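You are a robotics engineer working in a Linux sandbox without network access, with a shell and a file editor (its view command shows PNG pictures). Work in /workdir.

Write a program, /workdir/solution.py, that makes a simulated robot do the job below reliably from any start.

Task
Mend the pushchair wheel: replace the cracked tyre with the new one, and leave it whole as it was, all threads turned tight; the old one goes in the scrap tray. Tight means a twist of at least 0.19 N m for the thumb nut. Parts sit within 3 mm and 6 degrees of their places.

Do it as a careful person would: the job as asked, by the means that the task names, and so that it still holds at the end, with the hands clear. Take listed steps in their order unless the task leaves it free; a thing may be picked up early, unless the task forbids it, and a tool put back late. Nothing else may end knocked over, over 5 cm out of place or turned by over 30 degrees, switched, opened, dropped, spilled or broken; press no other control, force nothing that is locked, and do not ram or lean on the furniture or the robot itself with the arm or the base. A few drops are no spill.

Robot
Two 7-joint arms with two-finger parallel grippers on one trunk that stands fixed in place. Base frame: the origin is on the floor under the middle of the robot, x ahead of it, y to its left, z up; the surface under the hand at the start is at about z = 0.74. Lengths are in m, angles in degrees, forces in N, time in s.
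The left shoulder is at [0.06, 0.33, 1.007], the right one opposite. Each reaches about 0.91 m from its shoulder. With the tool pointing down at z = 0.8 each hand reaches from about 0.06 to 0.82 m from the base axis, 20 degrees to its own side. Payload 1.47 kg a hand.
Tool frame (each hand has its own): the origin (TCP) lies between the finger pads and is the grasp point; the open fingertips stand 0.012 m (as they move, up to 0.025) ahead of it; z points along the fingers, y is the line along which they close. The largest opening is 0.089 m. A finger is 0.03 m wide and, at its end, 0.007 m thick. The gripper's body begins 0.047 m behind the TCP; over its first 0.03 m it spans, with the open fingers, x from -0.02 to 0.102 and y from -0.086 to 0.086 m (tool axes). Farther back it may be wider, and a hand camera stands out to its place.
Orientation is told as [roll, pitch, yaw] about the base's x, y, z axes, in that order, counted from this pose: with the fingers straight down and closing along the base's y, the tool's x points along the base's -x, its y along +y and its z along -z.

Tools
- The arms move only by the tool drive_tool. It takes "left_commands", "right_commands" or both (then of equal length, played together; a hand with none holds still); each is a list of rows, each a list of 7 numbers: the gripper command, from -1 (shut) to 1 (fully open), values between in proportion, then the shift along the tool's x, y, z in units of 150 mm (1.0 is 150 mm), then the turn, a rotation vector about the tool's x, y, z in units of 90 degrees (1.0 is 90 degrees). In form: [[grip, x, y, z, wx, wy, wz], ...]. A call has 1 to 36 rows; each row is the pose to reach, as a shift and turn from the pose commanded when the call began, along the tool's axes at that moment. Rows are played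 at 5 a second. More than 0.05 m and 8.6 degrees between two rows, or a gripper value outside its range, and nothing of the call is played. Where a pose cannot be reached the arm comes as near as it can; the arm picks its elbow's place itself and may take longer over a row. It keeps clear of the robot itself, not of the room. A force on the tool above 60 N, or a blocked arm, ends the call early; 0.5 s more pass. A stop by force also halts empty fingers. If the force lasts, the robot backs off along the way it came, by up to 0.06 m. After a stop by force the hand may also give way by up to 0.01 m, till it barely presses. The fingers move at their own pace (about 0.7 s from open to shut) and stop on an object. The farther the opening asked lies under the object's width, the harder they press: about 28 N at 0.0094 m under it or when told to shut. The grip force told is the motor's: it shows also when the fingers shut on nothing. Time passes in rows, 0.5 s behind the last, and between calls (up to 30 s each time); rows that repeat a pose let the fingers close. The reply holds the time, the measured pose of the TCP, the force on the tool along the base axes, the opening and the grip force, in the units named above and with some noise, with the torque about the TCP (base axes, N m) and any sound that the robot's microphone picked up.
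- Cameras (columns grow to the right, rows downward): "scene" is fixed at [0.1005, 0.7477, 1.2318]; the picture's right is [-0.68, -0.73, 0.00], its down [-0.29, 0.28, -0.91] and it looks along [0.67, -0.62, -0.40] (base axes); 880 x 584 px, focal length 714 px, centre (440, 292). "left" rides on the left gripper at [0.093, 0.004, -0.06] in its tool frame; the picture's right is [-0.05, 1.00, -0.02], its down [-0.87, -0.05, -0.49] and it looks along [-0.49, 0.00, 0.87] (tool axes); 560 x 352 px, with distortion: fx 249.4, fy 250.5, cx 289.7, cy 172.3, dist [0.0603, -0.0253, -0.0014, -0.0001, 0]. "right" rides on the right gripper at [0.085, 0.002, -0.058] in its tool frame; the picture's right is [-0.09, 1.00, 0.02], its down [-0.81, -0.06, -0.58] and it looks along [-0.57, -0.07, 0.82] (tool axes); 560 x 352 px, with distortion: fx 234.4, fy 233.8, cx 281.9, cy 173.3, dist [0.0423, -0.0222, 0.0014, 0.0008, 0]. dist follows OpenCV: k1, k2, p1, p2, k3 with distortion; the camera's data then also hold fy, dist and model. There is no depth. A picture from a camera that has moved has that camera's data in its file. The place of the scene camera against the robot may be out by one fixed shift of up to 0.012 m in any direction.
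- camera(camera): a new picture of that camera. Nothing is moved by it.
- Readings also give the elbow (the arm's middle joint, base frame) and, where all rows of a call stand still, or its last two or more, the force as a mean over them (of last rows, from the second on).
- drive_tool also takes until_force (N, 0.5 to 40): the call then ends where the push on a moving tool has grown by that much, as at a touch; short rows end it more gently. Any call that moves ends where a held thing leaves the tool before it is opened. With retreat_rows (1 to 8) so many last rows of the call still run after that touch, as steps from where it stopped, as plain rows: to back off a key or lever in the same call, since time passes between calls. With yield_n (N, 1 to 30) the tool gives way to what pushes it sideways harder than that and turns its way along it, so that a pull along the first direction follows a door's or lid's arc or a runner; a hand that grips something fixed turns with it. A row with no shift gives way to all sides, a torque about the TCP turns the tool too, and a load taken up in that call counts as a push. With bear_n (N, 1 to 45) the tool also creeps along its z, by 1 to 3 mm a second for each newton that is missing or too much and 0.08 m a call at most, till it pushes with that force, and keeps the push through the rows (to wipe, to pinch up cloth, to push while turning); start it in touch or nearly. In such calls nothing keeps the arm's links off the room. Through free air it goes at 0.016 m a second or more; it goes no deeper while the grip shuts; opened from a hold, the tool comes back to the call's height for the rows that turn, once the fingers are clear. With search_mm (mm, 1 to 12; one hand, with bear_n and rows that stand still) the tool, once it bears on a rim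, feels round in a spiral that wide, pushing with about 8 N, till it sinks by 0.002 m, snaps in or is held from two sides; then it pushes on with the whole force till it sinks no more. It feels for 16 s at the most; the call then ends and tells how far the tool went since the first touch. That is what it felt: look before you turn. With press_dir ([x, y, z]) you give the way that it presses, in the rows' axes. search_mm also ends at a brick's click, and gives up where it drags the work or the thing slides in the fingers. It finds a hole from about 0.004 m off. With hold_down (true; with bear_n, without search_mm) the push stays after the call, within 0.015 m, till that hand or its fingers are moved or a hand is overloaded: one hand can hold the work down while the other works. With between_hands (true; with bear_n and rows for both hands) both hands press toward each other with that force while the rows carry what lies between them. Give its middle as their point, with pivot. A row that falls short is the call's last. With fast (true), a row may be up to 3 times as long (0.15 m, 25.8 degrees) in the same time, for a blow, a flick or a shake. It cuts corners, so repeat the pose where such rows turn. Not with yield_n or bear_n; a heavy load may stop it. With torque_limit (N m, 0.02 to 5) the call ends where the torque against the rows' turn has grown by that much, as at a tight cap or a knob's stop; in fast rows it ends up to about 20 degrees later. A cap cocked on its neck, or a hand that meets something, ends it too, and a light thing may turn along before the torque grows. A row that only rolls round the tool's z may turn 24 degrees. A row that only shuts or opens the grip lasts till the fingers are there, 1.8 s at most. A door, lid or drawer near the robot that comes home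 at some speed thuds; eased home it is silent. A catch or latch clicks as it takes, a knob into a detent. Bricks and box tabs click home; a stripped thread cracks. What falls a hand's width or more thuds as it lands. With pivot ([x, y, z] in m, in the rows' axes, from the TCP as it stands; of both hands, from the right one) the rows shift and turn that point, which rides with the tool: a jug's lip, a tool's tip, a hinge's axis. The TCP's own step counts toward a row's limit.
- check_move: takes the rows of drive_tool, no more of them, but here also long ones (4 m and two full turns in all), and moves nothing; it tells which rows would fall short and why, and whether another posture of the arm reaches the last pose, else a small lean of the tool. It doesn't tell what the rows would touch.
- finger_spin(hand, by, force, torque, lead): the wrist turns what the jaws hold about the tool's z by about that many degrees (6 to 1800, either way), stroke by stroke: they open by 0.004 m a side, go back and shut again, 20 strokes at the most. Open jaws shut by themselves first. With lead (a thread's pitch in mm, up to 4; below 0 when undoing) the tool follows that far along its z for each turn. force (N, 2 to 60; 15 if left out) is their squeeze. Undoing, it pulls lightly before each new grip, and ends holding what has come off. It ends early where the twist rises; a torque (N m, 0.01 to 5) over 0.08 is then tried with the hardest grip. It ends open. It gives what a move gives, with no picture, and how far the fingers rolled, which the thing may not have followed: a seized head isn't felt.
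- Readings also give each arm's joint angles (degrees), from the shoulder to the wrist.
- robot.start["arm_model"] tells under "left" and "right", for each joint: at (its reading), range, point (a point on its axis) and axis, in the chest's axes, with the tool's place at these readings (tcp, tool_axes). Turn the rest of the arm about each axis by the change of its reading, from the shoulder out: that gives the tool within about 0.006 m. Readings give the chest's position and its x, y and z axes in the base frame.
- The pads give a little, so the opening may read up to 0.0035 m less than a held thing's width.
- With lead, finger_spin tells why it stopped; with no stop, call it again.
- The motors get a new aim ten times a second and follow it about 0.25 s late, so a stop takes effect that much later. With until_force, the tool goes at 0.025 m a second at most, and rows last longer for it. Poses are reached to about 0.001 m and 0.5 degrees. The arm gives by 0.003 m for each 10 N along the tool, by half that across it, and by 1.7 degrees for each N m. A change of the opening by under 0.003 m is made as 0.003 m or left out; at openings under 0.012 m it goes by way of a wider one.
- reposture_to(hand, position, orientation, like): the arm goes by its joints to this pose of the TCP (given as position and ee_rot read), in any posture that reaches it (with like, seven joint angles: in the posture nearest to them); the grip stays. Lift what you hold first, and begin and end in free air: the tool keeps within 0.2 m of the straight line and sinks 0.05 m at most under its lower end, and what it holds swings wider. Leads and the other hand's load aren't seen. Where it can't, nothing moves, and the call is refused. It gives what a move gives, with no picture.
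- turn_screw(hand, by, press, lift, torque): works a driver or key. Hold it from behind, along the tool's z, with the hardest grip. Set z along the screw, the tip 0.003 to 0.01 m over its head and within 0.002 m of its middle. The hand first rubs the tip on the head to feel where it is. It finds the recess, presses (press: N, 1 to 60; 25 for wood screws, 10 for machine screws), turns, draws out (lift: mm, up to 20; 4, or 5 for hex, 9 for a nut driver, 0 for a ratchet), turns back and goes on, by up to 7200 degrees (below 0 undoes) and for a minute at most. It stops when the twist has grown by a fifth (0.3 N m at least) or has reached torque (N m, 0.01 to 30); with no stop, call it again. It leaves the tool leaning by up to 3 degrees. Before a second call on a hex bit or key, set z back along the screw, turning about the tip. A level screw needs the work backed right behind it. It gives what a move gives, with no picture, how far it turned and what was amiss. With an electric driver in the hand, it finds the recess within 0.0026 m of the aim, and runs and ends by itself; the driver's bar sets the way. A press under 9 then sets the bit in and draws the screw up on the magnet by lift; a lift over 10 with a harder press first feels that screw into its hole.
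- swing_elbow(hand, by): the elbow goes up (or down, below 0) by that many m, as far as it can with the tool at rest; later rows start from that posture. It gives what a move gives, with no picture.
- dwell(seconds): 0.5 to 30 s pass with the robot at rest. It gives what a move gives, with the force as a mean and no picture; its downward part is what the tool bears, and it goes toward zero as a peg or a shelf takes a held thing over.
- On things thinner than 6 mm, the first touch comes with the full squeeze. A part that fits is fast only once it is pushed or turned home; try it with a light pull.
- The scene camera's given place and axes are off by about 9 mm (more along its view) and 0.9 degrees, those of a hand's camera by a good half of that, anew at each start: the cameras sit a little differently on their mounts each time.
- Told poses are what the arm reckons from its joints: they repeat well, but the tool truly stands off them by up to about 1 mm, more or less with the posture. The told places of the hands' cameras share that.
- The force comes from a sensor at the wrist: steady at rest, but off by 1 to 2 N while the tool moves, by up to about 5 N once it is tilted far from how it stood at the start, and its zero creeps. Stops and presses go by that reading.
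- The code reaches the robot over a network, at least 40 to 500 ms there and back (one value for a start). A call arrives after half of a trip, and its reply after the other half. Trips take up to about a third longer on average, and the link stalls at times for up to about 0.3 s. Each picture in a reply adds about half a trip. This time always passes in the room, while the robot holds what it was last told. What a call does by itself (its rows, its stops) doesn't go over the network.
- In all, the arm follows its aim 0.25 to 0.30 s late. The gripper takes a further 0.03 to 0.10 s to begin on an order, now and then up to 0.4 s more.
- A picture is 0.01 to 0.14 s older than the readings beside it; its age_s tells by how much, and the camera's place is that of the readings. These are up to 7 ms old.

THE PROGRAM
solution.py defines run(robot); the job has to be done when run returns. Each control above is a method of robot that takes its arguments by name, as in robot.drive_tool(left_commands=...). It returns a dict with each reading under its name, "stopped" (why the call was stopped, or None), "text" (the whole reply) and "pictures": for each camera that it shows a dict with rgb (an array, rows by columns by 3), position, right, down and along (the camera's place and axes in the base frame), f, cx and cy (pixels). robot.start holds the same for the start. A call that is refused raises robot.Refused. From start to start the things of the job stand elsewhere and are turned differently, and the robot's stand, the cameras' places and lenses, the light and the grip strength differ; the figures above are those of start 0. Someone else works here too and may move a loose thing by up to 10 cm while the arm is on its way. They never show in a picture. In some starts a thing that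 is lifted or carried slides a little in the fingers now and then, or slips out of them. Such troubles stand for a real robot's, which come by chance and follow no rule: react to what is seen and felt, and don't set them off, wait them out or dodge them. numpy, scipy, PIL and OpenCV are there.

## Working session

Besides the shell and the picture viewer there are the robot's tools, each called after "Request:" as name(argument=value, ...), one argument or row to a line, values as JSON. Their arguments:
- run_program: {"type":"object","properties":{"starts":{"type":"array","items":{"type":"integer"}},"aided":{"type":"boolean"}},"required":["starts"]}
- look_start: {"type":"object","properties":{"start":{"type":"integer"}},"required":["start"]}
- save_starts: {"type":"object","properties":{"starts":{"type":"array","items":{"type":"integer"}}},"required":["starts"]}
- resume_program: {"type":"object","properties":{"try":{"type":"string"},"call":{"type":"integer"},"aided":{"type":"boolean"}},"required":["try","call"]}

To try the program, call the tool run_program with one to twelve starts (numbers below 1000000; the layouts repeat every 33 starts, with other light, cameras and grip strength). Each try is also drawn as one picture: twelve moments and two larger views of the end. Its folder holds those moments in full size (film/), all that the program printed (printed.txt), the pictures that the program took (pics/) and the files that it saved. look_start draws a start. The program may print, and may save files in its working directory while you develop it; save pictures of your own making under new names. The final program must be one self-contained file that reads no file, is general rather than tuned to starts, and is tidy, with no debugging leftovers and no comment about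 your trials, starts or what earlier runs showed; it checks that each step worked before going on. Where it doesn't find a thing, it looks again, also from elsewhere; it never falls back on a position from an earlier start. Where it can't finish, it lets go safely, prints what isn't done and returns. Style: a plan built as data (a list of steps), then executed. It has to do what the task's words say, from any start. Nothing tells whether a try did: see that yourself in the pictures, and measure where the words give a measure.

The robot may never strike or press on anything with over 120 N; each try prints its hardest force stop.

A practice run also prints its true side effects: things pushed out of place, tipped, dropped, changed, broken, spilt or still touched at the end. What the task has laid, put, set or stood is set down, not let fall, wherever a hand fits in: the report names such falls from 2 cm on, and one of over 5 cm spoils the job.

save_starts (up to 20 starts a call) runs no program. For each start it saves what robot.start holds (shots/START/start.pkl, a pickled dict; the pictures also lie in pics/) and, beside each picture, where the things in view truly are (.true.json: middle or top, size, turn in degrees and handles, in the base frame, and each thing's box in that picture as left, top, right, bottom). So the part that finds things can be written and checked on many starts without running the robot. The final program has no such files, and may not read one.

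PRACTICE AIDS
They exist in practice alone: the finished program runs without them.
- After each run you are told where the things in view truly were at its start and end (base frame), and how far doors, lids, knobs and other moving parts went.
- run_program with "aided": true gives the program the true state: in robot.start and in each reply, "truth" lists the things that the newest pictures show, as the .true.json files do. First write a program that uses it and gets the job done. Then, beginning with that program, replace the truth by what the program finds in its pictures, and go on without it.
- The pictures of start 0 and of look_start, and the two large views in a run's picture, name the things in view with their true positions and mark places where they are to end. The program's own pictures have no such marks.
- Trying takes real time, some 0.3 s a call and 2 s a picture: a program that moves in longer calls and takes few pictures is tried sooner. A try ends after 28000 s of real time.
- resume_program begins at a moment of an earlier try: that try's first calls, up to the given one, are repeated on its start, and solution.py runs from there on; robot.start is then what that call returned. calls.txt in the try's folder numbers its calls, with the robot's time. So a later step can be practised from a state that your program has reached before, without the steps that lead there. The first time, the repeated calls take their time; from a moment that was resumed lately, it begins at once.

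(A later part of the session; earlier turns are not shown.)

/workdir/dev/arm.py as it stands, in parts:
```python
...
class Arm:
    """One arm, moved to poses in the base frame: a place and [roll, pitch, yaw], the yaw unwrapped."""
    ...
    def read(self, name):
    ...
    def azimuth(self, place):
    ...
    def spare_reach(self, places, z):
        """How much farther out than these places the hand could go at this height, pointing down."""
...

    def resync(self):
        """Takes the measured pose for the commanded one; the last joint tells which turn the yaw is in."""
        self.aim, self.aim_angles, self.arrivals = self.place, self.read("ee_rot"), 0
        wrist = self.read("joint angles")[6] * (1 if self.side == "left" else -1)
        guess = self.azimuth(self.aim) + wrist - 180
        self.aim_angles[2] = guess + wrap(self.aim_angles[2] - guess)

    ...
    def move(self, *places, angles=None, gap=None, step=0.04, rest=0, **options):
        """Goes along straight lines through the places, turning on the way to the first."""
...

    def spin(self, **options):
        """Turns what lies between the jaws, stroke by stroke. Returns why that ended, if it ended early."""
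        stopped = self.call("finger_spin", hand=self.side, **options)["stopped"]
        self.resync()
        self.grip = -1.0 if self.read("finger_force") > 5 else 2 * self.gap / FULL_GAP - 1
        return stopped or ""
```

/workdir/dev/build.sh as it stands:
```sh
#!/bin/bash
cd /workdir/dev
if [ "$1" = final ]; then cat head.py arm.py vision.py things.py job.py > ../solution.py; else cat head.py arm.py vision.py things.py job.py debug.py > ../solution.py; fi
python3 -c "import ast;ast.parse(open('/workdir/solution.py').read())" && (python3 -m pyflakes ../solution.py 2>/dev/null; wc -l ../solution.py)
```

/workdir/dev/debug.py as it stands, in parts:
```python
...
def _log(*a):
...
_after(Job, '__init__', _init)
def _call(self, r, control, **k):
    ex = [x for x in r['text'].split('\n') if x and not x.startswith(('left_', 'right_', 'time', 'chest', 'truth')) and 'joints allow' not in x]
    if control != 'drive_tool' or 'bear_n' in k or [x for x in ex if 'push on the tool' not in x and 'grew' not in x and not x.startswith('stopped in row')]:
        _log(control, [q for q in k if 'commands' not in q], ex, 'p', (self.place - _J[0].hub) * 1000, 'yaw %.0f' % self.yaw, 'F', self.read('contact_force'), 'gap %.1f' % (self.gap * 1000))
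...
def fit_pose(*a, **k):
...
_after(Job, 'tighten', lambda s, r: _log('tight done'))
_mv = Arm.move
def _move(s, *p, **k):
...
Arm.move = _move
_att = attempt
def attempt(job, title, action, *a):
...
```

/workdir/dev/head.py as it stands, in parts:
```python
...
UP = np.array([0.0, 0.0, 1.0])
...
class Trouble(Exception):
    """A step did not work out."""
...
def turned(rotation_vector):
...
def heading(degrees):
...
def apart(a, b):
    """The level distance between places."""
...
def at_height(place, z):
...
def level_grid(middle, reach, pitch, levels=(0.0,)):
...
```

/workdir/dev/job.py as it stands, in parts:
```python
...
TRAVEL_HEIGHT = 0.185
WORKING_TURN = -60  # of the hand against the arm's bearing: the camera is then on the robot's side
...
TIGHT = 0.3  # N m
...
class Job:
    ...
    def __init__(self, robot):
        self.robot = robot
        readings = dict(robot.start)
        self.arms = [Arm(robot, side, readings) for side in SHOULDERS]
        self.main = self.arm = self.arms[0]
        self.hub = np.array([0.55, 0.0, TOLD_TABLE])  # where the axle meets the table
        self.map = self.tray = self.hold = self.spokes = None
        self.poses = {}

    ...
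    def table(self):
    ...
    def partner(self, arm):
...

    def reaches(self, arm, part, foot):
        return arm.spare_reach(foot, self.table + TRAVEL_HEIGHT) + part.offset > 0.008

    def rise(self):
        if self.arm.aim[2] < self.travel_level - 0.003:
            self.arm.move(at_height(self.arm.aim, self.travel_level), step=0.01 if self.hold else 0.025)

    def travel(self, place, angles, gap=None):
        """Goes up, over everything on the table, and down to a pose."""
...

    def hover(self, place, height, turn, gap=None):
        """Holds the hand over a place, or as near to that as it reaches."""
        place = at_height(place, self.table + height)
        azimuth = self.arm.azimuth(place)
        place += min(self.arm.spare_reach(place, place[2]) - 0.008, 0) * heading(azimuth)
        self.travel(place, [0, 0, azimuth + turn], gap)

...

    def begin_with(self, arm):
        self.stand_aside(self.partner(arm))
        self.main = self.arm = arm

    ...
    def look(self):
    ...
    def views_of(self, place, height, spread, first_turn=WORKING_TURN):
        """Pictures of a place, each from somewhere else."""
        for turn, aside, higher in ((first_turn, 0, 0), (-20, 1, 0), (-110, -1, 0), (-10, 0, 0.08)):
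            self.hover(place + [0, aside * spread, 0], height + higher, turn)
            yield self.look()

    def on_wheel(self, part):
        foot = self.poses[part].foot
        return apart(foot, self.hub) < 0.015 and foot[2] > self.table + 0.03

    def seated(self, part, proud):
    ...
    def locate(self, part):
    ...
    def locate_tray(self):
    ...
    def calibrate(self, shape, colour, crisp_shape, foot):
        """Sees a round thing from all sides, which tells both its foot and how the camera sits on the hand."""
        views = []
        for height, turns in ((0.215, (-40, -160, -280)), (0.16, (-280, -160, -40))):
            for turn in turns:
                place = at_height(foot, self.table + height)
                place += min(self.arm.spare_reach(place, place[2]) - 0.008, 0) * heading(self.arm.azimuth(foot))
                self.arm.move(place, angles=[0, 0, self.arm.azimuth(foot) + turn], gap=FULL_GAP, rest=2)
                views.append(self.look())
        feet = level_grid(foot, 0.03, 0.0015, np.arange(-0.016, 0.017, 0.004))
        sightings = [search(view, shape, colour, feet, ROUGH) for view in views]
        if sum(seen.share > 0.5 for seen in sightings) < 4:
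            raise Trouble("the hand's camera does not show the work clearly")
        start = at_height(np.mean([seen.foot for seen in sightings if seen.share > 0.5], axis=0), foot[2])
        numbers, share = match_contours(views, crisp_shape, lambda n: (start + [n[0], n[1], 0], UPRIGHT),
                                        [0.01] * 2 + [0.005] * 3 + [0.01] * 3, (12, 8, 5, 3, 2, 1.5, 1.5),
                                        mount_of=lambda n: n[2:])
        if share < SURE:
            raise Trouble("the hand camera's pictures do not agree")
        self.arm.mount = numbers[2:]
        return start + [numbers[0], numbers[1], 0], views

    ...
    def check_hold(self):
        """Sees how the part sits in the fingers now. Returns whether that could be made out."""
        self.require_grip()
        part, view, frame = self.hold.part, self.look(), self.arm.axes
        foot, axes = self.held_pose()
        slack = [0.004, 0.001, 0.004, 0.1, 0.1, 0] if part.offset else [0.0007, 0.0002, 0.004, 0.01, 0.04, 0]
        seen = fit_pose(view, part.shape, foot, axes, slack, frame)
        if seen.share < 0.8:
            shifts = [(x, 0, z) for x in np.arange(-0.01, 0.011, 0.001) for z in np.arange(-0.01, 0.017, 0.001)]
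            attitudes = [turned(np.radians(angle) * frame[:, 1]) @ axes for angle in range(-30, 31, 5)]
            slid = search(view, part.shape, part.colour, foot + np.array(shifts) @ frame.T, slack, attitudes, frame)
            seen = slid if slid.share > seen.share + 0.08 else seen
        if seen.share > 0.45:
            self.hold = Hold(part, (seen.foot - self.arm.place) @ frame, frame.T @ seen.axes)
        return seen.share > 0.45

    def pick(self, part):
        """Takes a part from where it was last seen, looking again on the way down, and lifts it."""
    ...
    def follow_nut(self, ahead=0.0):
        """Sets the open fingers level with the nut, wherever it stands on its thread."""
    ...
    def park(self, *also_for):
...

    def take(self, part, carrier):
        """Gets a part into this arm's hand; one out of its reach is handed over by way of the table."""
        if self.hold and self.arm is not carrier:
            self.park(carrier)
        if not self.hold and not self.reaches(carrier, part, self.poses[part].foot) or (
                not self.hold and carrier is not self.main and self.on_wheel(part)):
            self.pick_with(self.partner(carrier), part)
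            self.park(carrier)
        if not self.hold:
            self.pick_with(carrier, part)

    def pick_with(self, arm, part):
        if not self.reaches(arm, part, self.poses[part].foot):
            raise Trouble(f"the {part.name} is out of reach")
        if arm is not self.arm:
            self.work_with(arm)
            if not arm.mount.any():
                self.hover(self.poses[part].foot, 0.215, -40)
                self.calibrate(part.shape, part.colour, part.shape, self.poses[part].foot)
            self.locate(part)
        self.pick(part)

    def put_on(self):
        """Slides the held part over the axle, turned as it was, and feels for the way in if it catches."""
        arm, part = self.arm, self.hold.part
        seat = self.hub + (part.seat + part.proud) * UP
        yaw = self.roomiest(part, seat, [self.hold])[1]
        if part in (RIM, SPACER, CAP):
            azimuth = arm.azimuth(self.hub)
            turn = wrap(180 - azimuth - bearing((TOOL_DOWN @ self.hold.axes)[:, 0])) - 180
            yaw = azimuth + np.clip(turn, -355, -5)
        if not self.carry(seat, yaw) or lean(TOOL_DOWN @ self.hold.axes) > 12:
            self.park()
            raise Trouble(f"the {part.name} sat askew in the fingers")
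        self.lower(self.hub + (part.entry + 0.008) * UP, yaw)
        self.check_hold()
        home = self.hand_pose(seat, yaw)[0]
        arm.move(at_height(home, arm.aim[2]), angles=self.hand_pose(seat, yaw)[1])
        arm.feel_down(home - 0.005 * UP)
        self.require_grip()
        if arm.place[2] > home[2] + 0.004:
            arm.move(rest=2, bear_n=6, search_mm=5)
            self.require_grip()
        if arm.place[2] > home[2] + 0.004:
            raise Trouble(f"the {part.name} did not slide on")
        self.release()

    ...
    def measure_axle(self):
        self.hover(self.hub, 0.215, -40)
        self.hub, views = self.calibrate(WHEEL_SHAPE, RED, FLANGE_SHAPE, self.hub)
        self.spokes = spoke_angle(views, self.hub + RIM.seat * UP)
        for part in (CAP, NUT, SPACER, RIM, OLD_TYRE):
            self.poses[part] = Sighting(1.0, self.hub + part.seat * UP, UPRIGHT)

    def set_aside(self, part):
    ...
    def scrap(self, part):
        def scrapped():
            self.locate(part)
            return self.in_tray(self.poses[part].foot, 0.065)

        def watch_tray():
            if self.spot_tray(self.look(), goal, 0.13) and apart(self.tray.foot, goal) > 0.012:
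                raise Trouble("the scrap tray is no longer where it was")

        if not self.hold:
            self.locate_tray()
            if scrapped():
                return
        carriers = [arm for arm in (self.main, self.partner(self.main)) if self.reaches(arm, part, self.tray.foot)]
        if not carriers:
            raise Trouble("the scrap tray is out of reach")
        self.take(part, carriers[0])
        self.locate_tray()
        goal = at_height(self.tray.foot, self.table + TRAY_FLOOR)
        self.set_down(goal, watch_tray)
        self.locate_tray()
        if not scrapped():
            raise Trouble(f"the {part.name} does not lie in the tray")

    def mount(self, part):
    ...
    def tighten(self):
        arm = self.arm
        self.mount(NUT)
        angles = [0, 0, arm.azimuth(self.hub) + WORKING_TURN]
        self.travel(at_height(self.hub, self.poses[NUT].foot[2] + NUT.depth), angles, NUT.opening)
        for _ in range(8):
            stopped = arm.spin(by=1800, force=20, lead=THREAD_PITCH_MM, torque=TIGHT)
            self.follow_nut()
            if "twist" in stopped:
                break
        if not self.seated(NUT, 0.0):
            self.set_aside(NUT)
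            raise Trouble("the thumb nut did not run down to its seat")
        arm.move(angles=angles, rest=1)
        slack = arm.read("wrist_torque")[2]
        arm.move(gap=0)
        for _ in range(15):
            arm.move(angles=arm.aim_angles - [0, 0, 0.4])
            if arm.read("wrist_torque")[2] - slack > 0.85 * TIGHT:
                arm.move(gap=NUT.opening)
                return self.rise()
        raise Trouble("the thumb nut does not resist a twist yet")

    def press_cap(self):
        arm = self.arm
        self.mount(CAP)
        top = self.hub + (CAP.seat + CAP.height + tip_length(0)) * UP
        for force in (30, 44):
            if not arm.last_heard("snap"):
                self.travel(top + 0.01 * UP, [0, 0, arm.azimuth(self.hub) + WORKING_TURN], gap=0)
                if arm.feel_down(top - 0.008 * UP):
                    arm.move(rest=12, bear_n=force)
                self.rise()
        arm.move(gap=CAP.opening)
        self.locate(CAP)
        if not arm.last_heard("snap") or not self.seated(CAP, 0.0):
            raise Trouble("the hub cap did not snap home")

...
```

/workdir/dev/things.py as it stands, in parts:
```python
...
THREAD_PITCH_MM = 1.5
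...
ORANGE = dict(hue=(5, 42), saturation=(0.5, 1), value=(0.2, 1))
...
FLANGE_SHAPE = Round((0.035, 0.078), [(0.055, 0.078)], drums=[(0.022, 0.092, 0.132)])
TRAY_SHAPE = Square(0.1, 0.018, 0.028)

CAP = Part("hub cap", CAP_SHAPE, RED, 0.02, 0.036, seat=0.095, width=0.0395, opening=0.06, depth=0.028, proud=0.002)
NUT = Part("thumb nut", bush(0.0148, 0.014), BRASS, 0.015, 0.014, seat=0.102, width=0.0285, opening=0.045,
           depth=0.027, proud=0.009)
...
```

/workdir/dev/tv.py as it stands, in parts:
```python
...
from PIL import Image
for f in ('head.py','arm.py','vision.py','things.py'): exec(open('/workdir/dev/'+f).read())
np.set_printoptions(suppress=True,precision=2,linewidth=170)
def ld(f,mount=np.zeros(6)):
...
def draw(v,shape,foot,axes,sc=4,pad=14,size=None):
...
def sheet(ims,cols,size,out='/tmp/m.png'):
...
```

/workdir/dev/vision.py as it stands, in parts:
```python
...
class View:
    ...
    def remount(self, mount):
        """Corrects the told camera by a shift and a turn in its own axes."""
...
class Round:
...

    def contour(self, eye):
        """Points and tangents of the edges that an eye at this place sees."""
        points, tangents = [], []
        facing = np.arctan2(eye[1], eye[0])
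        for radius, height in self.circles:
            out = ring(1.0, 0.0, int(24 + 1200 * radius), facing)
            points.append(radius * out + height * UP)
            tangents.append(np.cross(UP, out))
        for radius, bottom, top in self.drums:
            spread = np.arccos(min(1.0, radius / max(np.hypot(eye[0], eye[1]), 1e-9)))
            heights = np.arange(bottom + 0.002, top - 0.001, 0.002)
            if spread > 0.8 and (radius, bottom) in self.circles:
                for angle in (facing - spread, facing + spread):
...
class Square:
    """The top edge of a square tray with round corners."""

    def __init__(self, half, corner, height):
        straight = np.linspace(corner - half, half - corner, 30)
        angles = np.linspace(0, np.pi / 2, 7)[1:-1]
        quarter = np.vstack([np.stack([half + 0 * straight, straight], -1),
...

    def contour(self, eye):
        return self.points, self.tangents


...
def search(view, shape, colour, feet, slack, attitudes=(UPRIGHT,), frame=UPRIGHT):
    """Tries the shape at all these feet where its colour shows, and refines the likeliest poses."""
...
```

```bash
cd /workdir/runs; sed -n '/turn it tight/,$p' 014_start1/log.txt | cut -c1-250 | sed -n '9,30p'; echo; sed -n '/press it home/,$p' 014_start2/log.txt | cut -c1-330 | tail -12;  echo; grep -A8 -B3 TROUBLE 014_start2/log.txt | head -16 | cut -c1-250; grep -h "twist at" 014_*/log.txt
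```

```text
  [  567] v076 hold thumb nut True 0.93/0.93 [ 0.4  0.3 26.8] lean [0.3 0.3] gap 27.5 err [-0.7  0.5 -0.5] tilt 1 yaw -87.0
  [  573] feel True rel [0.5 0.3 5.1] h 137.9 F [0.3 0.5 0.2] gap 27.5
  [  577] v077 spot thumb nut True 0.91 [  0.1   0.  110.1] lean 0.0 yaw -41.2 err [-0.4  1.  -1.5] tilt 0 yaw -87.0
  [  644] finger_spin ['hand', 'by', 'force', 'lead', 'torque'] ['fingers rolled: 1210.0', 'strokes: 7'] p [  0.2  -0.2 132.3] yaw -64 F [0.3 0.4 0.1] gap 41.9
  [  706] finger_spin ['hand', 'by', 'force', 'lead', 'torque'] ['fingers rolled: 900.0', 'strokes: 6'] p [  0.1  -0.2 130.4] yaw -375 F [0.2 0.3 0.4] gap 41.9
  [  731] finger_spin ['hand', 'by', 'force', 'lead', 'torque'] ['fingers rolled: 55.0', 'strokes: 2', 'stopped: the twist at the wrist rose to the torque asked for'] p [ -0.2   0.2 128.9] yaw -376 F [0.1 0.3 0.5] gap 41.9
  [  757] TROUBLE Trouble('the thumb nut does not resist a twist yet') ['tighten']
  [  757] == lift the hand clear
  [  760] == fit the thumb nut and turn it tight
  [  762] v081 spot thumb nut True 0.93 [  0.2   0.  102.1] lean 0.1 yaw 0.0 err [-0.4  1.  -0.5] tilt 0 yaw -102.0
  [  778] finger_spin ['hand', 'by', 'force', 'lead', 'torque'] ['fingers rolled: 1.0', 'strokes: 2', 'stopped: the twist at the wrist rose to the torque asked for'] p [  0.2  -0.1 129.1] yaw -65 F [0.3 0.2 0.6] gap 45.2
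  [  800] TROUBLE Trouble('the thumb nut does not resist a twist yet') ['tighten']
  [  800] == lift the hand clear
  [  802] == fit the thumb nut and turn it tight
  [  804] v083 spot thumb nut True 0.95 [  0.1   0.  101.6] lean 0.0 yaw 0.0 err [-0.5  0.9 -1.1] tilt 0 yaw -103.0
  [  820] finger_spin ['hand', 'by', 'force', 'lead', 'torque'] ['fingers rolled: 14.0', 'strokes: 2', 'stopped: the twist at the wrist rose to the torque asked for'] p [  0.    0.4 128.6] yaw -65 F [0.  0.5 0.4] gap 45.2
  [  842] TROUBLE Trouble('the thumb nut does not resist a twist yet') ['tighten']
  [  842] == lift the hand clear
  [  845] == fit the thumb nut and turn it tight
  [  847] v085 spot thumb nut True 0.96 [  0.1   0.  101.3] lean 0.1 yaw -0.0 err [-0.4  1.  -1.4] tilt 0 yaw -102.0
  [  862] finger_spin ['hand', 'by', 'force', 'lead', 'torque'] ['fingers rolled: 1.0', 'strokes: 2', 'stopped: the twist at the wrist rose to the torque asked for'] p [  0.3  -0.  128.9] yaw -64 F [0.4 0.5 0.6] gap 45.2
  [  885] TROUBLE Trouble('the thumb nut does not resist a twist yet') ['tighten']

  [  783] v089 hold hub cap True 0.80/0.80 [ 0.2 -0.3 27.5] lean [-0.7 -1.6] gap 38.8 err [-0.1  0.2  1.1] tilt 0 yaw -83.0
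  [  785] v090 hold hub cap True 0.70/0.94 [-0.3 -0.3 29.4] lean [-0.5 -0.5] gap 38.8 err [-0.  -0.3 -1. ] tilt 2 yaw -83.0
  [  792] feel True rel [0.3 0.  3.7] h 125.1 F [ 0.2 -0.6  0.4] gap 38.8
  [  796] v091 spot hub cap True 0.98 [ 0.3  0.  95.7] lean 0.2 yaw 0.2 err [-0.3  0.  -0.8] tilt 0 yaw -83.0
  [  801] feel True rel [ 0.3 -0.3  9.4] h 157.2 F [-0.5 -0.3  0.8] gap 0.0
  [  804] drive_tool ['bear_n'] ['heard: snap'] p [  0.9   0.5 155.8] yaw -38 F [-13.2  -6.7  30.7] gap 0.0
  [  805] TROUBLE Trouble('the right arm did not arrive: the place is out of reach') ['press_cap', 'rise', '_move', 'move', 'play']
  [  805] == lift the hand clear
  [  807] == fit the hub cap and press it home
  [  809] v092 spot hub cap True 0.95 [ 0.3 -0.2 94.6] lean 0.3 yaw 0.2 err [-0.4 -0.1 -0.9] tilt 0 yaw -83.0
  [  812] v093 spot hub cap True 0.96 [ 0.3 -0.1 94.6] lean 0.2 yaw 0.2 err [-0.4 -0.1 -0.9] tilt 0 yaw -83.0
  [  812] == take the hands clear

  [  432] roomiest cracked tyre [ 0.1 -0.6 43.4] turn -60 side 1.0
  [  434] v040 spot cracked tyre True 0.72 [-0.  -0.8 44.6] lean 0.1 yaw -0.0 err [-0.7 -0.8  0.1] tilt 0 yaw -85.0
  [  437] feel False rel [-0.1  0.3  0. ] h 91.5 F [-0.2  0.4  0.2] gap 39.2
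  [  441] TROUBLE Trouble('the right arm did not arrive: stopped in row 8 (right hand): the held thing left the tool; the commanded pose is now the measured one') ['scrap', 'take', 'pick_with', 'pick', 'rise', '_move', 'move', 'play']
  [  441] == lift the hand clear
  [  443] == put the cracked tyre in the scrap tray
  [  446] v042 tray True ('0.96', array([ -1.7, 183.1,   0. ]), array([ 1.6, -0.9]))
  [  449] v043 spot cracked tyre True 0.89 [-0.9 -0.3 43.6] lean 0.6 yaw -0.1 err [-0.5 -0.3 -0.9] tilt 0 yaw -85.0
  [  449] roomiest cracked tyre [-0.9 -0.3 43.6] turn -70 side 1.0
  [  451] v044 spot cracked tyre True 0.77 [-0.7 -0.8 44.3] lean 0.3 yaw -0.1 err [-0.3 -0.8 -0.2] tilt 0 yaw -85.0
  [  454] feel False rel [0.4 0.1 0.3] h 91.8 F [0.1 0.1 0. ] gap 40.0
  [  458] v046 hold cracked tyre False 0.35/0.41 [ 0.2 60.  47.7] lean [-0.4  0.1] gap 19.6 err [ 0.5  1.6 -3. ] tilt 5 yaw -87.0
--
  [  796] v091 spot hub cap True 0.98 [ 0.3  0.  95.7] lean 0.2 yaw 0.2 err [-0.3  0.  -0.8] tilt 0 yaw -83.0
  [  801] feel True rel [ 0.3 -0.3  9.4] h 157.2 F [-0.5 -0.3  0.8] gap 0.0
  [  804] drive_tool ['bear_n'] ['heard: snap'] p [  0.9   0.5 155.8] yaw -38 F [-13.2  -6.7  30.7] gap 0.0
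  [  731] finger_spin ['hand', 'by', 'force', 'lead', 'torque'] ['fingers rolled: 55.0', 'strokes: 2', 'stopped: the twist at the wrist rose to the torque asked for'] p [ -0.2   0.2 128.9] yaw -376 F [0.1 0.3 0.5] gap 41.9
  [  778] finger_spin ['hand', 'by', 'force', 'lead', 'torque'] ['fingers rolled: 1.0', 'strokes: 2', 'stopped: the twist at the wrist rose to the torque asked for'] p [  0.2  -0.1 129.1] yaw -65 F [0.3 0.2 0.6] gap 45.2
  [  820] finger_spin ['hand', 'by', 'force', 'lead', 'torque'] ['fingers rolled: 14.0', 'strokes: 2', 'stopped: the twist at the wrist rose to the torque asked for'] p [  0.    0.4 128.6] yaw -65 F [0.  0.5 0.4] gap 45.2
  [  862] finger_spin ['hand', 'by', 'force', 'lead', 'torque'] ['fingers rolled: 1.0', 'strokes: 2', 'stopped: the twist at the wrist rose to the torque asked for'] p [  0.3  -0.  128.9] yaw -64 F [0.4 0.5 0.6] gap 45.2
  [  905] finger_spin ['hand', 'by', 'force', 'lead', 'torque'] ['fingers rolled: 1.0', 'strokes: 2', 'stopped: the twist at the wrist rose to the torque asked for'] p [ -0.2   1.1 129. ] yaw -65 F [0.3 0.6 0.7] gap 45.2
  [  753] finger_spin ['hand', 'by', 'force', 'lead', 'torque'] ['fingers rolled: 85.0', 'strokes: 3', 'stopped: the twist at the wrist rose to the torque asked for'] p [  0.2   0.5 128.2] yaw -328 F [-0.1 -0.1 -0.3] gap 42.4
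  [  764] twist at release [-9. 10. 32.]
  [  735] finger_spin ['hand', 'by', 'force', 'lead', 'torque'] ['fingers rolled: 85.0', 'strokes: 3', 'stopped: the twist at the wrist rose to the torque asked for'] p [  0.1  -0.2 129. ] yaw -330 F [-0.1  0.7 -0.6] gap 44.1
  [  746] twist at release [-31.   6.  31.]
```

```bash
cd /workdir/runs; for r in 014_start2 014_start8 014_start1; do echo $r; grep -E " hold (cracked|new|outer)| tray (True|False)| cal " $r/log.txt | cut -c10-200 | sed 's/array//g; s/  */ /g'; done; grep -h " spot .* False" 014_start[128]/log.txt | cut -c1-150
```

```text
014_start2
 v000 tray True ('0.86', ([ 2.5, 188.9, 0. ]), ([4., 5.]))
 cal right [648.4 -92. 731.5] [-3.3 -3.5 7.8] [-0. -0.1 -0.1] [-0.6 0. -0.5]
 v034 hold outer rim True 0.79/0.84 [-0.2 -0.3 48.2] lean [0.2 0. ] gap 28.0 err [-0.5 -0.1 -0.7] tilt 0 yaw -84.0
 v035 hold outer rim True 0.86/0.86 [-0.4 -0.2 48.8] lean [0.1 0.2] gap 28.0 err [-0.3 -0.4 -0.6] tilt 0 yaw -96.0
 v036 hold outer rim True 0.82/0.82 [-0.5 -0.3 49. ] lean [0.2 0. ] gap 28.0 err [ 0.2 -0.5 -1. ] tilt 0 yaw -96.0
 v038 tray True ('0.88', ([ -1.7, 183. , 0. ]), ([ 1.7, -1. ]))
 v042 tray True ('0.96', ([ -1.7, 183.1, 0. ]), ([ 1.6, -0.9]))
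 v046 hold cracked tyre False 0.35/0.41 [ 0.2 60. 47.7] lean [-0.4 0.1] gap 19.6 err [ 0.5 1.6 -3. ] tilt 5 yaw -87.0
 v047 tray True ('0.70', ([ -1.6, 183.5, 0. ]), ([ 1.7, -0.5]))
 v048 hold cracked tyre True 0.36/0.55 [-0.1 59.2 43.7] lean [-3.7 -1. ] gap 19.6 err [-0.2 1. 1. ] tilt 5 yaw -103.0
 v049 tray True ('1.00', ([ -4.2, 184.2, 0. ]), ([-0.9, 0.3]))
 v050 tray False ('1.00', ([ -4.2, 184.2, 0. ]), ([-0.9, 0.3]))
 v051 hold cracked tyre True 0.58/0.79 [-1.9 58.4 44.2] lean [-4.8 -0.1] gap 19.6 err [-1.4 -0.5 0.1] tilt 1 yaw -104.0
 v052 tray True ('0.98', ([ -2.1, 182.5, 0. ]), ([ 1.2, -1.5]))
 v057 hold new tyre True 0.30/0.59 [ 0.1 59.6 43.9] lean [-3.7 0.1] gap 20.4 err [0.5 0.1 0. ] tilt 4 yaw -88.0
 v058 hold new tyre True 0.67/0.68 [-0.3 59.3 44.1] lean [-4.5 0.3] gap 20.4 err [ 0.7 -0.4 -0.3] tilt 1 yaw -67.0
 v059 hold new tyre True 0.66/0.66 [-0.1 59.9 44.5] lean [-4.5 0.3] gap 20.4 err [ 1. -0.4 -0.3] tilt 1 yaw -67.0
 v064 hold outer rim True 0.83/0.83 [ 0.4 0. 48. ] lean [-0.1 0.1] gap 28.0 err [-0.2 -0. -0.5] tilt 0 yaw -96.0
 v065 hold outer rim True 0.83/0.83 [ 0.3 -0.3 48.3] lean [-0. 0.1] gap 28.0 err [-0.1 0.1 -1. ] tilt 0 yaw -86.0
 v066 hold outer rim True 0.83/0.83 [ 0.4 -0.4 48.3] lean [0. 0.2] gap 28.0 err [-0.2 -0.2 -0.5] tilt 0 yaw -86.0
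014_start8
 v000 tray True ('0.99', ([-58. , 299.8, 0. ]), ([ 3.8, -1.3]))
 cal right [ 651.6 -100.4 743.4] [ 1.5 -0.2 3.9] [ 0.1 -0.5 -0.4] [-0.4 1.6 0.4]
 v034 hold outer rim True 0.90/0.90 [-0.2 0. 48.7] lean [-0.1 0.1] gap 27.5 err [0.4 1. 0.7] tilt 0 yaw -92.0
 v035 hold outer rim True 0.88/0.88 [ 0.3 0.3 48.7] lean [-0.1 0. ] gap 27.5 err [0.1 1. 0.7] tilt 0 yaw -120.0
 v036 hold outer rim True 0.91/0.91 [-0. -0.1 48.3] lean [-0.1 0. ] gap 27.5 err [0.6 0.4 0.2] tilt 0 yaw -120.0
 v038 tray True ('0.96', ([-63.4, 310.4, 0. ]), ([0.3, 0.9]))
 v042 hold cracked tyre True 0.75/0.75 [-0.1 58.9 46.8] lean [-0.7 0.3] gap 21.6 err [0.8 1.1 0.9] tilt 1 yaw -91.0
 v043 tray True ('0.80', ([-60.7, 309.8, 0. ]), ([2.9, 0.4]))
 v044 hold cracked tyre True 0.79/0.79 [ 0.8 58.2 45.9] lean [-0.8 0.9] gap 21.6 err [-1.7 0.2 1.7] tilt 0 yaw -96.0
 v045 tray True ('0.96', ([-61.1, 308.5, 0. ]), ([ 2.6, -1. ]))
 v046 tray False ('0.96', ([-61.1, 308.5, 0. ]), ([ 2.6, -1. ]))
 v047 hold cracked tyre True 0.83/0.83 [ 0.8 57.3 45.7] lean [-0.7 0.8] gap 21.2 err [-1.6 -0.3 1.8] tilt 1 yaw -96.0
 v048 tray True ('0.98', ([-60.4, 309.1, 0. ]), ([ 3.2, -0.3]))
 v053 hold new tyre True 0.76/0.76 [-0.1 59.4 47.7] lean [-0.1 0.2] gap 22.5 err [0.6 0.8 0.2] tilt 0 yaw 1.0
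 v054 hold new tyre True 0.71/0.72 [-0. 59.1 47.4] lean [-0.1 0.3] gap 22.5 err [0.3 0.4 0.5] tilt 0 yaw 26.0
 v055 hold new tyre True 0.74/0.75 [-0. 59.5 47.6] lean [-0.2 0.2] gap 22.5 err [1. 0.9 0.6] tilt 0 yaw 26.0
 v060 hold outer rim True 0.92/0.92 [ 0.1 0. 48.6] lean [-0.2 -0.1] gap 27.5 err [0.6 0.6 0.9] tilt 0 yaw -120.0
 v061 hold outer rim True 0.93/0.93 [ 0.2 0.1 48.3] lean [-0.3 -0.1] gap 27.5 err [-0.2 1. 0.4] tilt 0 yaw -92.0
 v062 hold outer rim True 0.89/0.89 [ 1.1 0.5 49. ] lean [-0.2 -0.2] gap 27.5 err [0.5 0.8 0.9] tilt 0 yaw -92.0
014_start1
 v000 tray False None
 v001 tray True ('0.87', ([ -14.6, -205.3, 0. ]), ([ 9.6, -2.3]))
 cal left [620.5 285.9 729.3] [-0. 0.5 -6.4] [-0.2 0.3 0.2] [-0.5 0.9 -0.7]
 v034 hold outer rim True 0.81/0.81 [ 0.1 -0. 49.3] lean [ 0.2 -0.3] gap 26.8 err [-0.3 -0.1 -1.2] tilt 0 yaw -81.0
 v035 hold outer rim True 0.80/0.80 [ 0.1 0. 48.6] lean [ 0.1 -0.1] gap 26.8 err [-0.4 0.7 -1.2] tilt 0 yaw -56.0
 v036 hold outer rim True 0.80/0.80 [ 0. 0.1 49.1] lean [0.2 0. ] gap 26.8 err [-0.6 0.9 -0.9] tilt 0 yaw -56.0
 v038 tray True ('0.81', ([ -18.4, -202.7, 0. ]), ([-0.9, 1.2]))
 v042 hold cracked tyre True 0.41/0.79 [-2.2 58.5 49.7] lean [ 0.1 -2.1] gap 22.0 err [-0.5 0.6 -1.5] tilt 3 yaw -83.0
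 v043 tray True ('0.83', ([ -18.4, -202.9, 0. ]), ([-0.9, 1.1]))
 v044 hold cracked tyre True 0.85/0.85 [-1.6 57.7 48.1] lean [ 0.9 -1.7] gap 22.0 err [-0.7 1.6 -0.3] tilt 1 yaw -123.0
 v045 tray True ('0.99', ([ -18.2, -202.4, 0. ]), ([-0.7, 1.5]))
 v046 tray True ('0.96', ([ -18.1, -202.5, 0. ]), ([-0.7, 1.4]))
 v047 hold cracked tyre True 0.83/0.83 [-1.8 57.6 47.6] lean [ 0.8 -1.6] gap 22.0 err [-1. 1.9 0.5] tilt 1 yaw -123.0
 v048 tray True ('0.83', ([ -17.8, -203. , 0. ]), ([-0.4, 0.9]))
 v053 hold new tyre True 0.76/0.76 [-0.4 59.7 48.3] lean [0.2 0.2] gap 22.9 err [-0.3 0.8 -1. ] tilt 0 yaw -38.0
 v054 hold new tyre True 0.73/0.73 [-0.9 59.6 48.3] lean [ 0.4 -0.1] gap 22.9 err [ 0.4 0.8 -1.2] tilt 1 yaw -60.0
 v055 hold new tyre True 0.72/0.72 [-1.4 59.3 48.2] lean [ 0.5 -0.3] gap 22.9 err [-0.3 0.4 -0.9] tilt 1 yaw -60.0
 v060 hold outer rim True 0.79/0.79 [ 0.3 0.3 48.6] lean [ 0. -0.1] gap 26.8 err [-0.5 -0.1 -1.4] tilt 0 yaw -56.0
 v061 hold outer rim True 0.76/0.76 [ 0.3 0.1 48.2] lean [-0.3 -0.7] gap 26.8 err [-0.6 0.7 -0.2] tilt 0 yaw -81.0
 v062 hold outer rim True 0.72/0.72 [ 0.6 0.1 47.9] lean [-0.6 -1.1] gap 26.8 err [-0.3 0.8 -0.3] tilt 1 yaw -81.0
```

```bash
cd /workdir/dev; cat > /tmp/a.py <<'EOF'
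import sys; sys.path.insert(0,'/workdir/dev')
from tv import *
ims=[]
for r,n in (('014_start4','046'),('014_start4','047'),('014_start4','000'),('014_start1','000'),('014_start2','047'),('014_start4','038')):
    v=ld(glob.glob(f'/workdir/runs/{r}/v{n}*')[0]); v.remount(v.d['mount'])
    t=v.d['truth']['scrap']; mid=at_height(t['top'],v.d['z0'])
    att=[turned(np.radians(a)*UP) for a in range(0,90,5)]
    if v.d['hold']: v.tyre_in_hand=(v.d['place']+v.d['axes']@v.d['hold'][1], v.d['axes']@v.d['hold'][2])
    s=search(v,TRAY_SHAPE,ORANGE,level_grid(mid,0.1,0.004),[0.01,0.01,0.001 if v.d['mount'].any() else 0.01,0,0,0.1],att)
    tr=fit_pose(v,TRAY_SHAPE,mid,turned(np.radians(t['yaw'])*UP),[0.01,0.01,0.01,0,0,0.1])
    print(r,n,'%.2f'%s.share,s.foot is not None and (s.foot-mid)*1000,'from truth %.2f'%tr.share,(tr.foot-mid)*1000)
    s=s if s.share else tr
    ims.append(draw(v,TRAY_SHAPE,s.foot,s.axes,size=420))
sheet(ims,3,420)
EOF
python3 /tmp/a.py
```

```text
014_start4 046 0.99 [  4.75  -4.59 -15.15] from truth 0.53 [ 1.2   0.85 -6.65]
014_start4 047 0.67 [  0.04   1.35 -11.08] from truth 0.41 [-1.29 -2.6  -3.65]
014_start4 000 0.73 [ 3.61 -2.03 -3.47] from truth 0.71 [ 4.2  -2.55 -3.98]
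014_start1 000 0.67 [-4.13 16.67 -4.18] from truth 0.57 [  4.7   -5.43 -14.32]
014_start2 047 0.70 [ 1.7  -0.51 -1.15] from truth 0.97 [ 1.47 -0.99 -4.27]
014_start4 038 0.86 [-1.53  0.89  0.02] from truth 0.86 [ 3.06 -1.99 -4.61]
```

View /tmp/m.png

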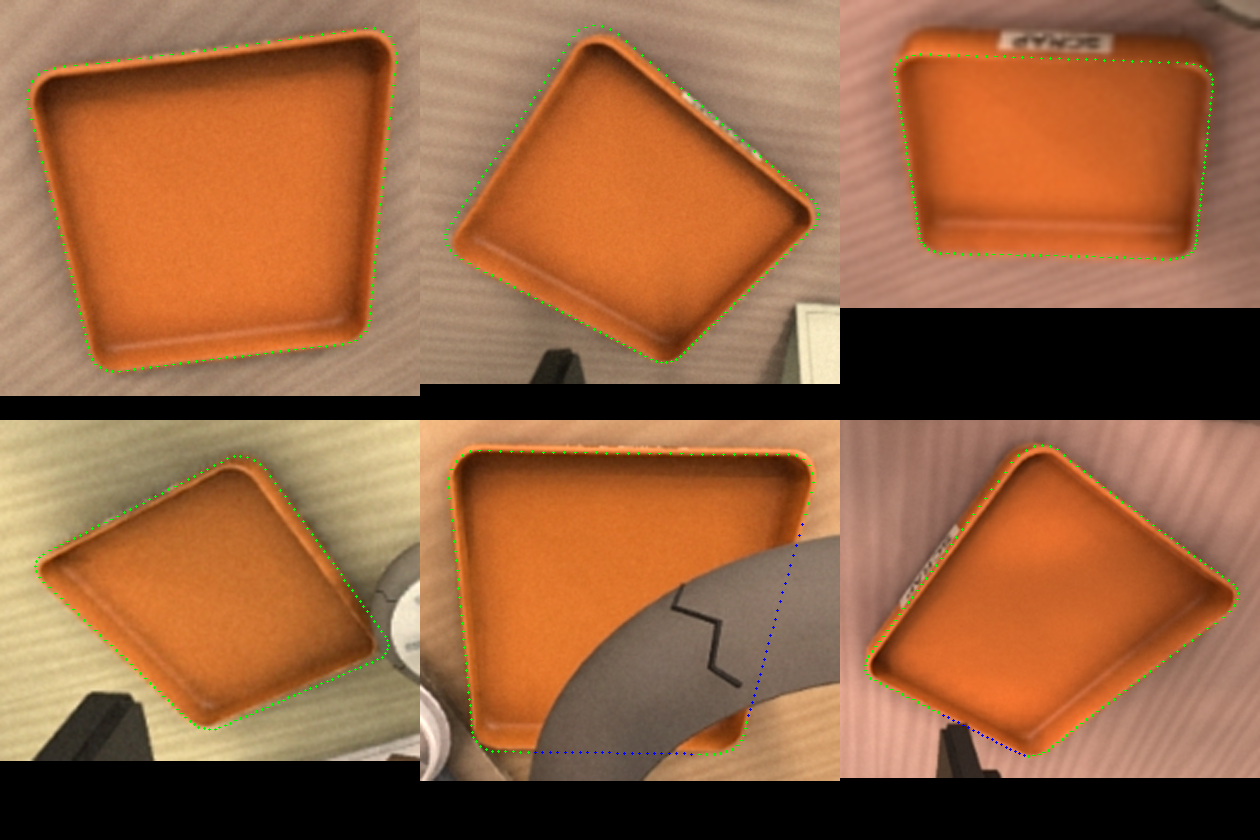

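```bash
cd /workdir/dev; python3 - <<'EOF'
s=open('vision.py').read()
s=s.replace('''    """The top edge of a square tray with round corners."""''','''    """A square tray with round corners; points is its top edge."""''')
s=s.replace('''    def contour(self, eye):
        return self.points, self.tangents
''','''    def contour(self, eye):
        """The outline: the top edge of the walls that face away from the eye, the bottom edge of the others."""
        facing = ((eye - self.points) * np.cross(self.tangents, UP)).sum(-1) > 0
        return np.where(facing[:, None], self.points * [1, 1, 0], self.points), self.tangents
''')
open('vision.py','w').write(s)
EOF
cat > /tmp/a.py <<'EOF'
import sys; sys.path.insert(0,'/workdir/dev')
from tv import *
vs=[]
for f in sorted(glob.glob('/workdir/runs/01[34]_*/v*_locate_tray.pkl')):
    v=ld(f); v.remount(v.d['mount']); v.f=f
    if v.d['hold']: v.tyre_in_hand=(v.d['place']+v.d['axes']@v.d['hold'][1], v.d['axes']@v.d['hold'][2])
    if v.d['mount'].any(): vs.append(v)
print(len(vs))
for half in (0.098,0.099,0.1):
  for h in (0.024,0.026,0.028):
   for c in (0.014,0.018):
    S=Square(half,c,h); r=[]
    for v in vs:
        t=v.d['truth']['scrap']; mid=at_height(t['top'],v.d['z0'])
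        s=fit_pose(v,S,mid,turned(np.radians(t['yaw'])*UP),[0.01,0.01,0.001,0,0,0.1]); r.append([s.share,*(s.foot-mid)*1000])
    r=np.array(r); print(half,h,c,r.mean(0),r[:,0].min().round(2),r[:,1:].std(0))
EOF
python3 /tmp/a.py
```

```text
14
0.098 0.024 0.014 [ 0.77  1.23 -0.01  2.15] 0.53 [1.21 1.03 1.33]
0.098 0.024 0.018 [ 0.78  1.07 -0.1   2.62] 0.55 [1.17 1.06 1.4 ]
0.098 0.026 0.014 [ 0.83  1.07 -0.11  1.57] 0.71 [1.08 1.02 0.73]
0.098 0.026 0.018 [ 0.85  0.98 -0.18  1.86] 0.71 [0.98 1.04 0.76]
0.098 0.028 0.014 [ 0.86  0.97 -0.3   0.51] 0.71 [1.   1.04 0.42]
0.098 0.028 0.018 [ 0.89  0.97 -0.21  0.62] 0.74 [0.98 1.03 0.44]
0.099 0.024 0.014 [ 0.85  0.96 -0.53  1.7 ] 0.72 [0.55 0.56 0.65]
0.099 0.024 0.018 [ 0.85  0.97 -0.42  1.84] 0.7 [0.55 0.49 0.73]
0.099 0.026 0.014 [ 0.86  0.97 -0.54  0.39] 0.72 [0.49 0.55 0.66]
0.099 0.026 0.018 [ 0.89  0.94 -0.46  0.54] 0.76 [0.49 0.48 0.71]
0.099 0.028 0.014 [ 0.86  0.75 -0.42 -0.66] 0.76 [0.59 0.63 0.99]
0.099 0.028 0.018 [ 0.94  0.68 -0.36 -0.48] 0.83 [0.6  0.6  1.08]
0.1 0.024 0.014 [ 0.86  1.37 -0.6   0.23] 0.75 [0.87 1.14 0.98]
0.1 0.024 0.018 [ 0.91  1.29 -0.35  0.5 ] 0.81 [0.9  1.21 1.13]
0.1 0.026 0.014 [ 0.85  1.28 -0.37 -0.83] 0.74 [0.89 1.24 1.03]
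0.1 0.026 0.018 [ 0.93  0.91 -0.2  -0.4 ] 0.83 [0.93 1.05 1.22]
0.1 0.028 0.014 [ 0.79  1.14 -0.23 -1.72] 0.65 [1.   1.18 1.09]
0.1 0.028 0.018 [ 0.85  0.86 -0.16 -1.46] 0.71 [1.   1.05 1.04]
```

```bash
cd /workdir/dev; python3 - <<'EOF'
def sub(f, old, new):
    s=open(f).read(); assert s.count(old)==1,(f,old,s.count(old)); open(f,'w').write(s.replace(old,new))
def between(f, a, b, new):
    s=open(f).read(); i=s.index(a); j=s.index(b,i); open(f,'w').write(s[:i]+new+s[j:])
sub('things.py','Square(0.1, 0.018, 0.028)','Square(0.0993, 0.018, 0.0272)')
sub('arm.py','''    def resync(self):''','''    def nearest_reached(self, place):
        """The nearest place that the arm reaches, neither stretched out nor with its elbow folded back."""
        outward = max(min(self.spare_reach(place, place[2]) - 0.008, 0), 0.3 - apart(place, self.shoulder))
        return place + outward * heading(self.azimuth(place))

    def resync(self):''')
sub('arm.py','''    def spin(self''','''    def press(self, force):
        """Bears down on what the hand touches, and eases off again."""
        self.move(rest=12, bear_n=force)
        self.move(rest=8, bear_n=1)

    def spin(self''')
between('job.py','    def hover(self','    def begin_with','''    def hover(self, place, height, turn):
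        """Holds the hand over a place, or as near to that as it reaches."""
        place = self.arm.nearest_reached(at_height(place, self.table + height))
        self.travel(place, [0, 0, self.arm.azimuth(place) + turn])

    def stand_aside(self, arm):
        """Lifts a hand high in front of its own shoulder, where its elbow keeps clear of the walls too."""
        self.arm = arm
        self.hover(arm.shoulder + [0.3, 0, 0], 0.5, np.clip(arm.yaw - arm.azimuth(arm.aim), -340, -20))

    def work_with(self, arm):
        if arm is not self.arm:
            self.stand_aside(self.arm)
            self.arm = arm

''')
between('job.py','''        for turn, aside, higher in ((first''','    def on_wheel','''        limit = max(abs(place[1]), 0.36)
        for turn, aside, higher in ((first_turn, 0, 0), (-20, 1, 0), (-110, -1, 0), (-10, 0, 0.08)):
            self.hover([place[0], np.clip(place[1] + aside * spread, -limit, limit)], height + higher, turn)
            yield self.look()

''')
sub('job.py','''        views = []
        for height, turns in ((0.215, (-40, -160, -280)), (0.16, (-280, -160, -40))):
            for turn in turns:
                place = at_height(foot, self.table + height)
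                place += min(self.arm.spare_reach(place, place[2]) - 0.008, 0) * heading(self.arm.azimuth(foot))
''','''        self.hover(foot, 0.215, -40)
        views = []
        for height, turns in ((0.215, (-40, -160, -280)), (0.16, (-280, -160, -40))):
            for turn in turns:
                place = self.arm.nearest_reached(at_height(foot, self.table + height))
''')
sub('job.py','''        self.hover(self.hub, 0.215, -40)
        self.hub, views''','''        self.hub, views''')
sub('job.py','''            attitudes = [turned(np.radians(angle) * frame[:, 1]) @ axes for angle in range(-30, 31, 5)]
''','''            sags = (-4, 0, 4, 8) if part.offset else (0,)
            attitudes = [turned(frame @ np.radians([sag * np.sign(self.hold.foot[1]), swing, 0])) @ axes
                         for sag in sags for swing in range(-30, 31, 5)]
''')
between('job.py','    def take(self','    def put_on','''    def take(self, part, carrier):
        """Gets a part into this arm's hand; one out of its reach is handed over by way of the table."""
        if not self.hold:
            arms = [self.main] if self.on_wheel(part) else [carrier, self.partner(carrier)]
            self.pick_with(self.first_to_reach(arms, part, self.poses[part].foot), part)
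        if self.arm is not carrier:
            self.park(carrier)
            self.pick_with(carrier, part)

    def first_to_reach(self, arms, part, foot):
        for arm in arms:
            if arm.spare_reach(foot, self.table + TRAVEL_HEIGHT) + part.offset > 0.008:
                return arm
        raise Trouble(f"no arm reaches as far as it must with the {part.name}")

    def pick_with(self, arm, part):
        if arm is not self.arm:
            self.work_with(arm)
            if not arm.mount.any():
                self.calibrate(part.shape, part.colour, part.shape, self.poses[part].foot)
            self.locate(part)
        self.pick(part)

''')
between('job.py','    def reaches(self','    def rise(self','')
between('job.py','        carriers = [arm','        self.locate_tray()\n        goal','''        self.take(part, self.first_to_reach([self.main, self.partner(self.main)], part, self.tray.foot))
''')
between('job.py','''        angles = [0, 0, arm.azimuth(self.hub) + WORKING_TURN]
        self.travel(at_height(self.hub, self.poses[NUT]''','    def press_cap','''        level = self.poses[NUT].foot[2] + NUT.depth
        self.travel(at_height(self.hub, level), [0, 0, arm.azimuth(self.hub) + WORKING_TURN], NUT.opening)
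        for _ in range(8):
            stopped = arm.spin(by=1800, force=20, lead=THREAD_PITCH_MM, torque=TIGHT)
            self.follow_nut()
            if "twist" in stopped:
                break
        if not self.seated(NUT, 0.0):
            self.set_aside(NUT)
            raise Trouble("the thumb nut did not run down to its seat")
        if "twist" not in arm.spin(by=40, force=20, lead=THREAD_PITCH_MM, torque=TIGHT):
            raise Trouble("the thumb nut does not resist a second twist")
        self.rise()

''')
sub('job.py','arm.move(rest=12, bear_n=force)','arm.press(force)')
sub('job.py','''        if not self.hold:
            self.arm.move(gap=max(self.arm.gap + 0.012, 0.04))
        self.rise()
''','''        if not self.hold:
            self.arm.move(gap=max(self.arm.gap + 0.012, 0.04))
            self.work_with(self.main)
        self.rise()
''')
sub('job.py','''        arm = self.arm
        self.mount(NUT)''','''        arm = self.main
        self.mount(NUT)''')
sub('job.py','''        arm = self.arm
        self.mount(CAP)''','''        arm = self.main
        self.mount(CAP)''')
# debug
between('debug.py','_mv = Arm.move','_att = attempt','')
sub('debug.py',"def _call(self, r, control, **k):\n","_EL = {}\ndef _call(self, r, control, **k):\n    e = self.read('elbow'); o = abs(e[1])\n    if o > max(_EL.get(self.side, 0) + 0.02, 0.42): _EL[self.side] = o; _log('ELBOW', self.side, e * 100, self.read('joint angles'), self.place * 100)\n")
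sub('debug.py',"x.startswith(('left_', 'right_', 'time', 'chest', 'truth'))","x.startswith(('left_', 'right_', 'time', 'chest', 'truth', 'hardest press', 'stops so far'))")
EOF
./build.sh; python3 - <<'EOF'
import numpy as np
from scipy.spatial.transform import Rotation as R
# sag sign: tyre centre at tool y=+0.06 must move toward +z (down)
print(R.from_rotvec(np.radians([4,0,0])).apply([0,0.06,0]))
EOF
```

```text
1199 ../solution.py
[0.         0.05985384 0.00418539]
```

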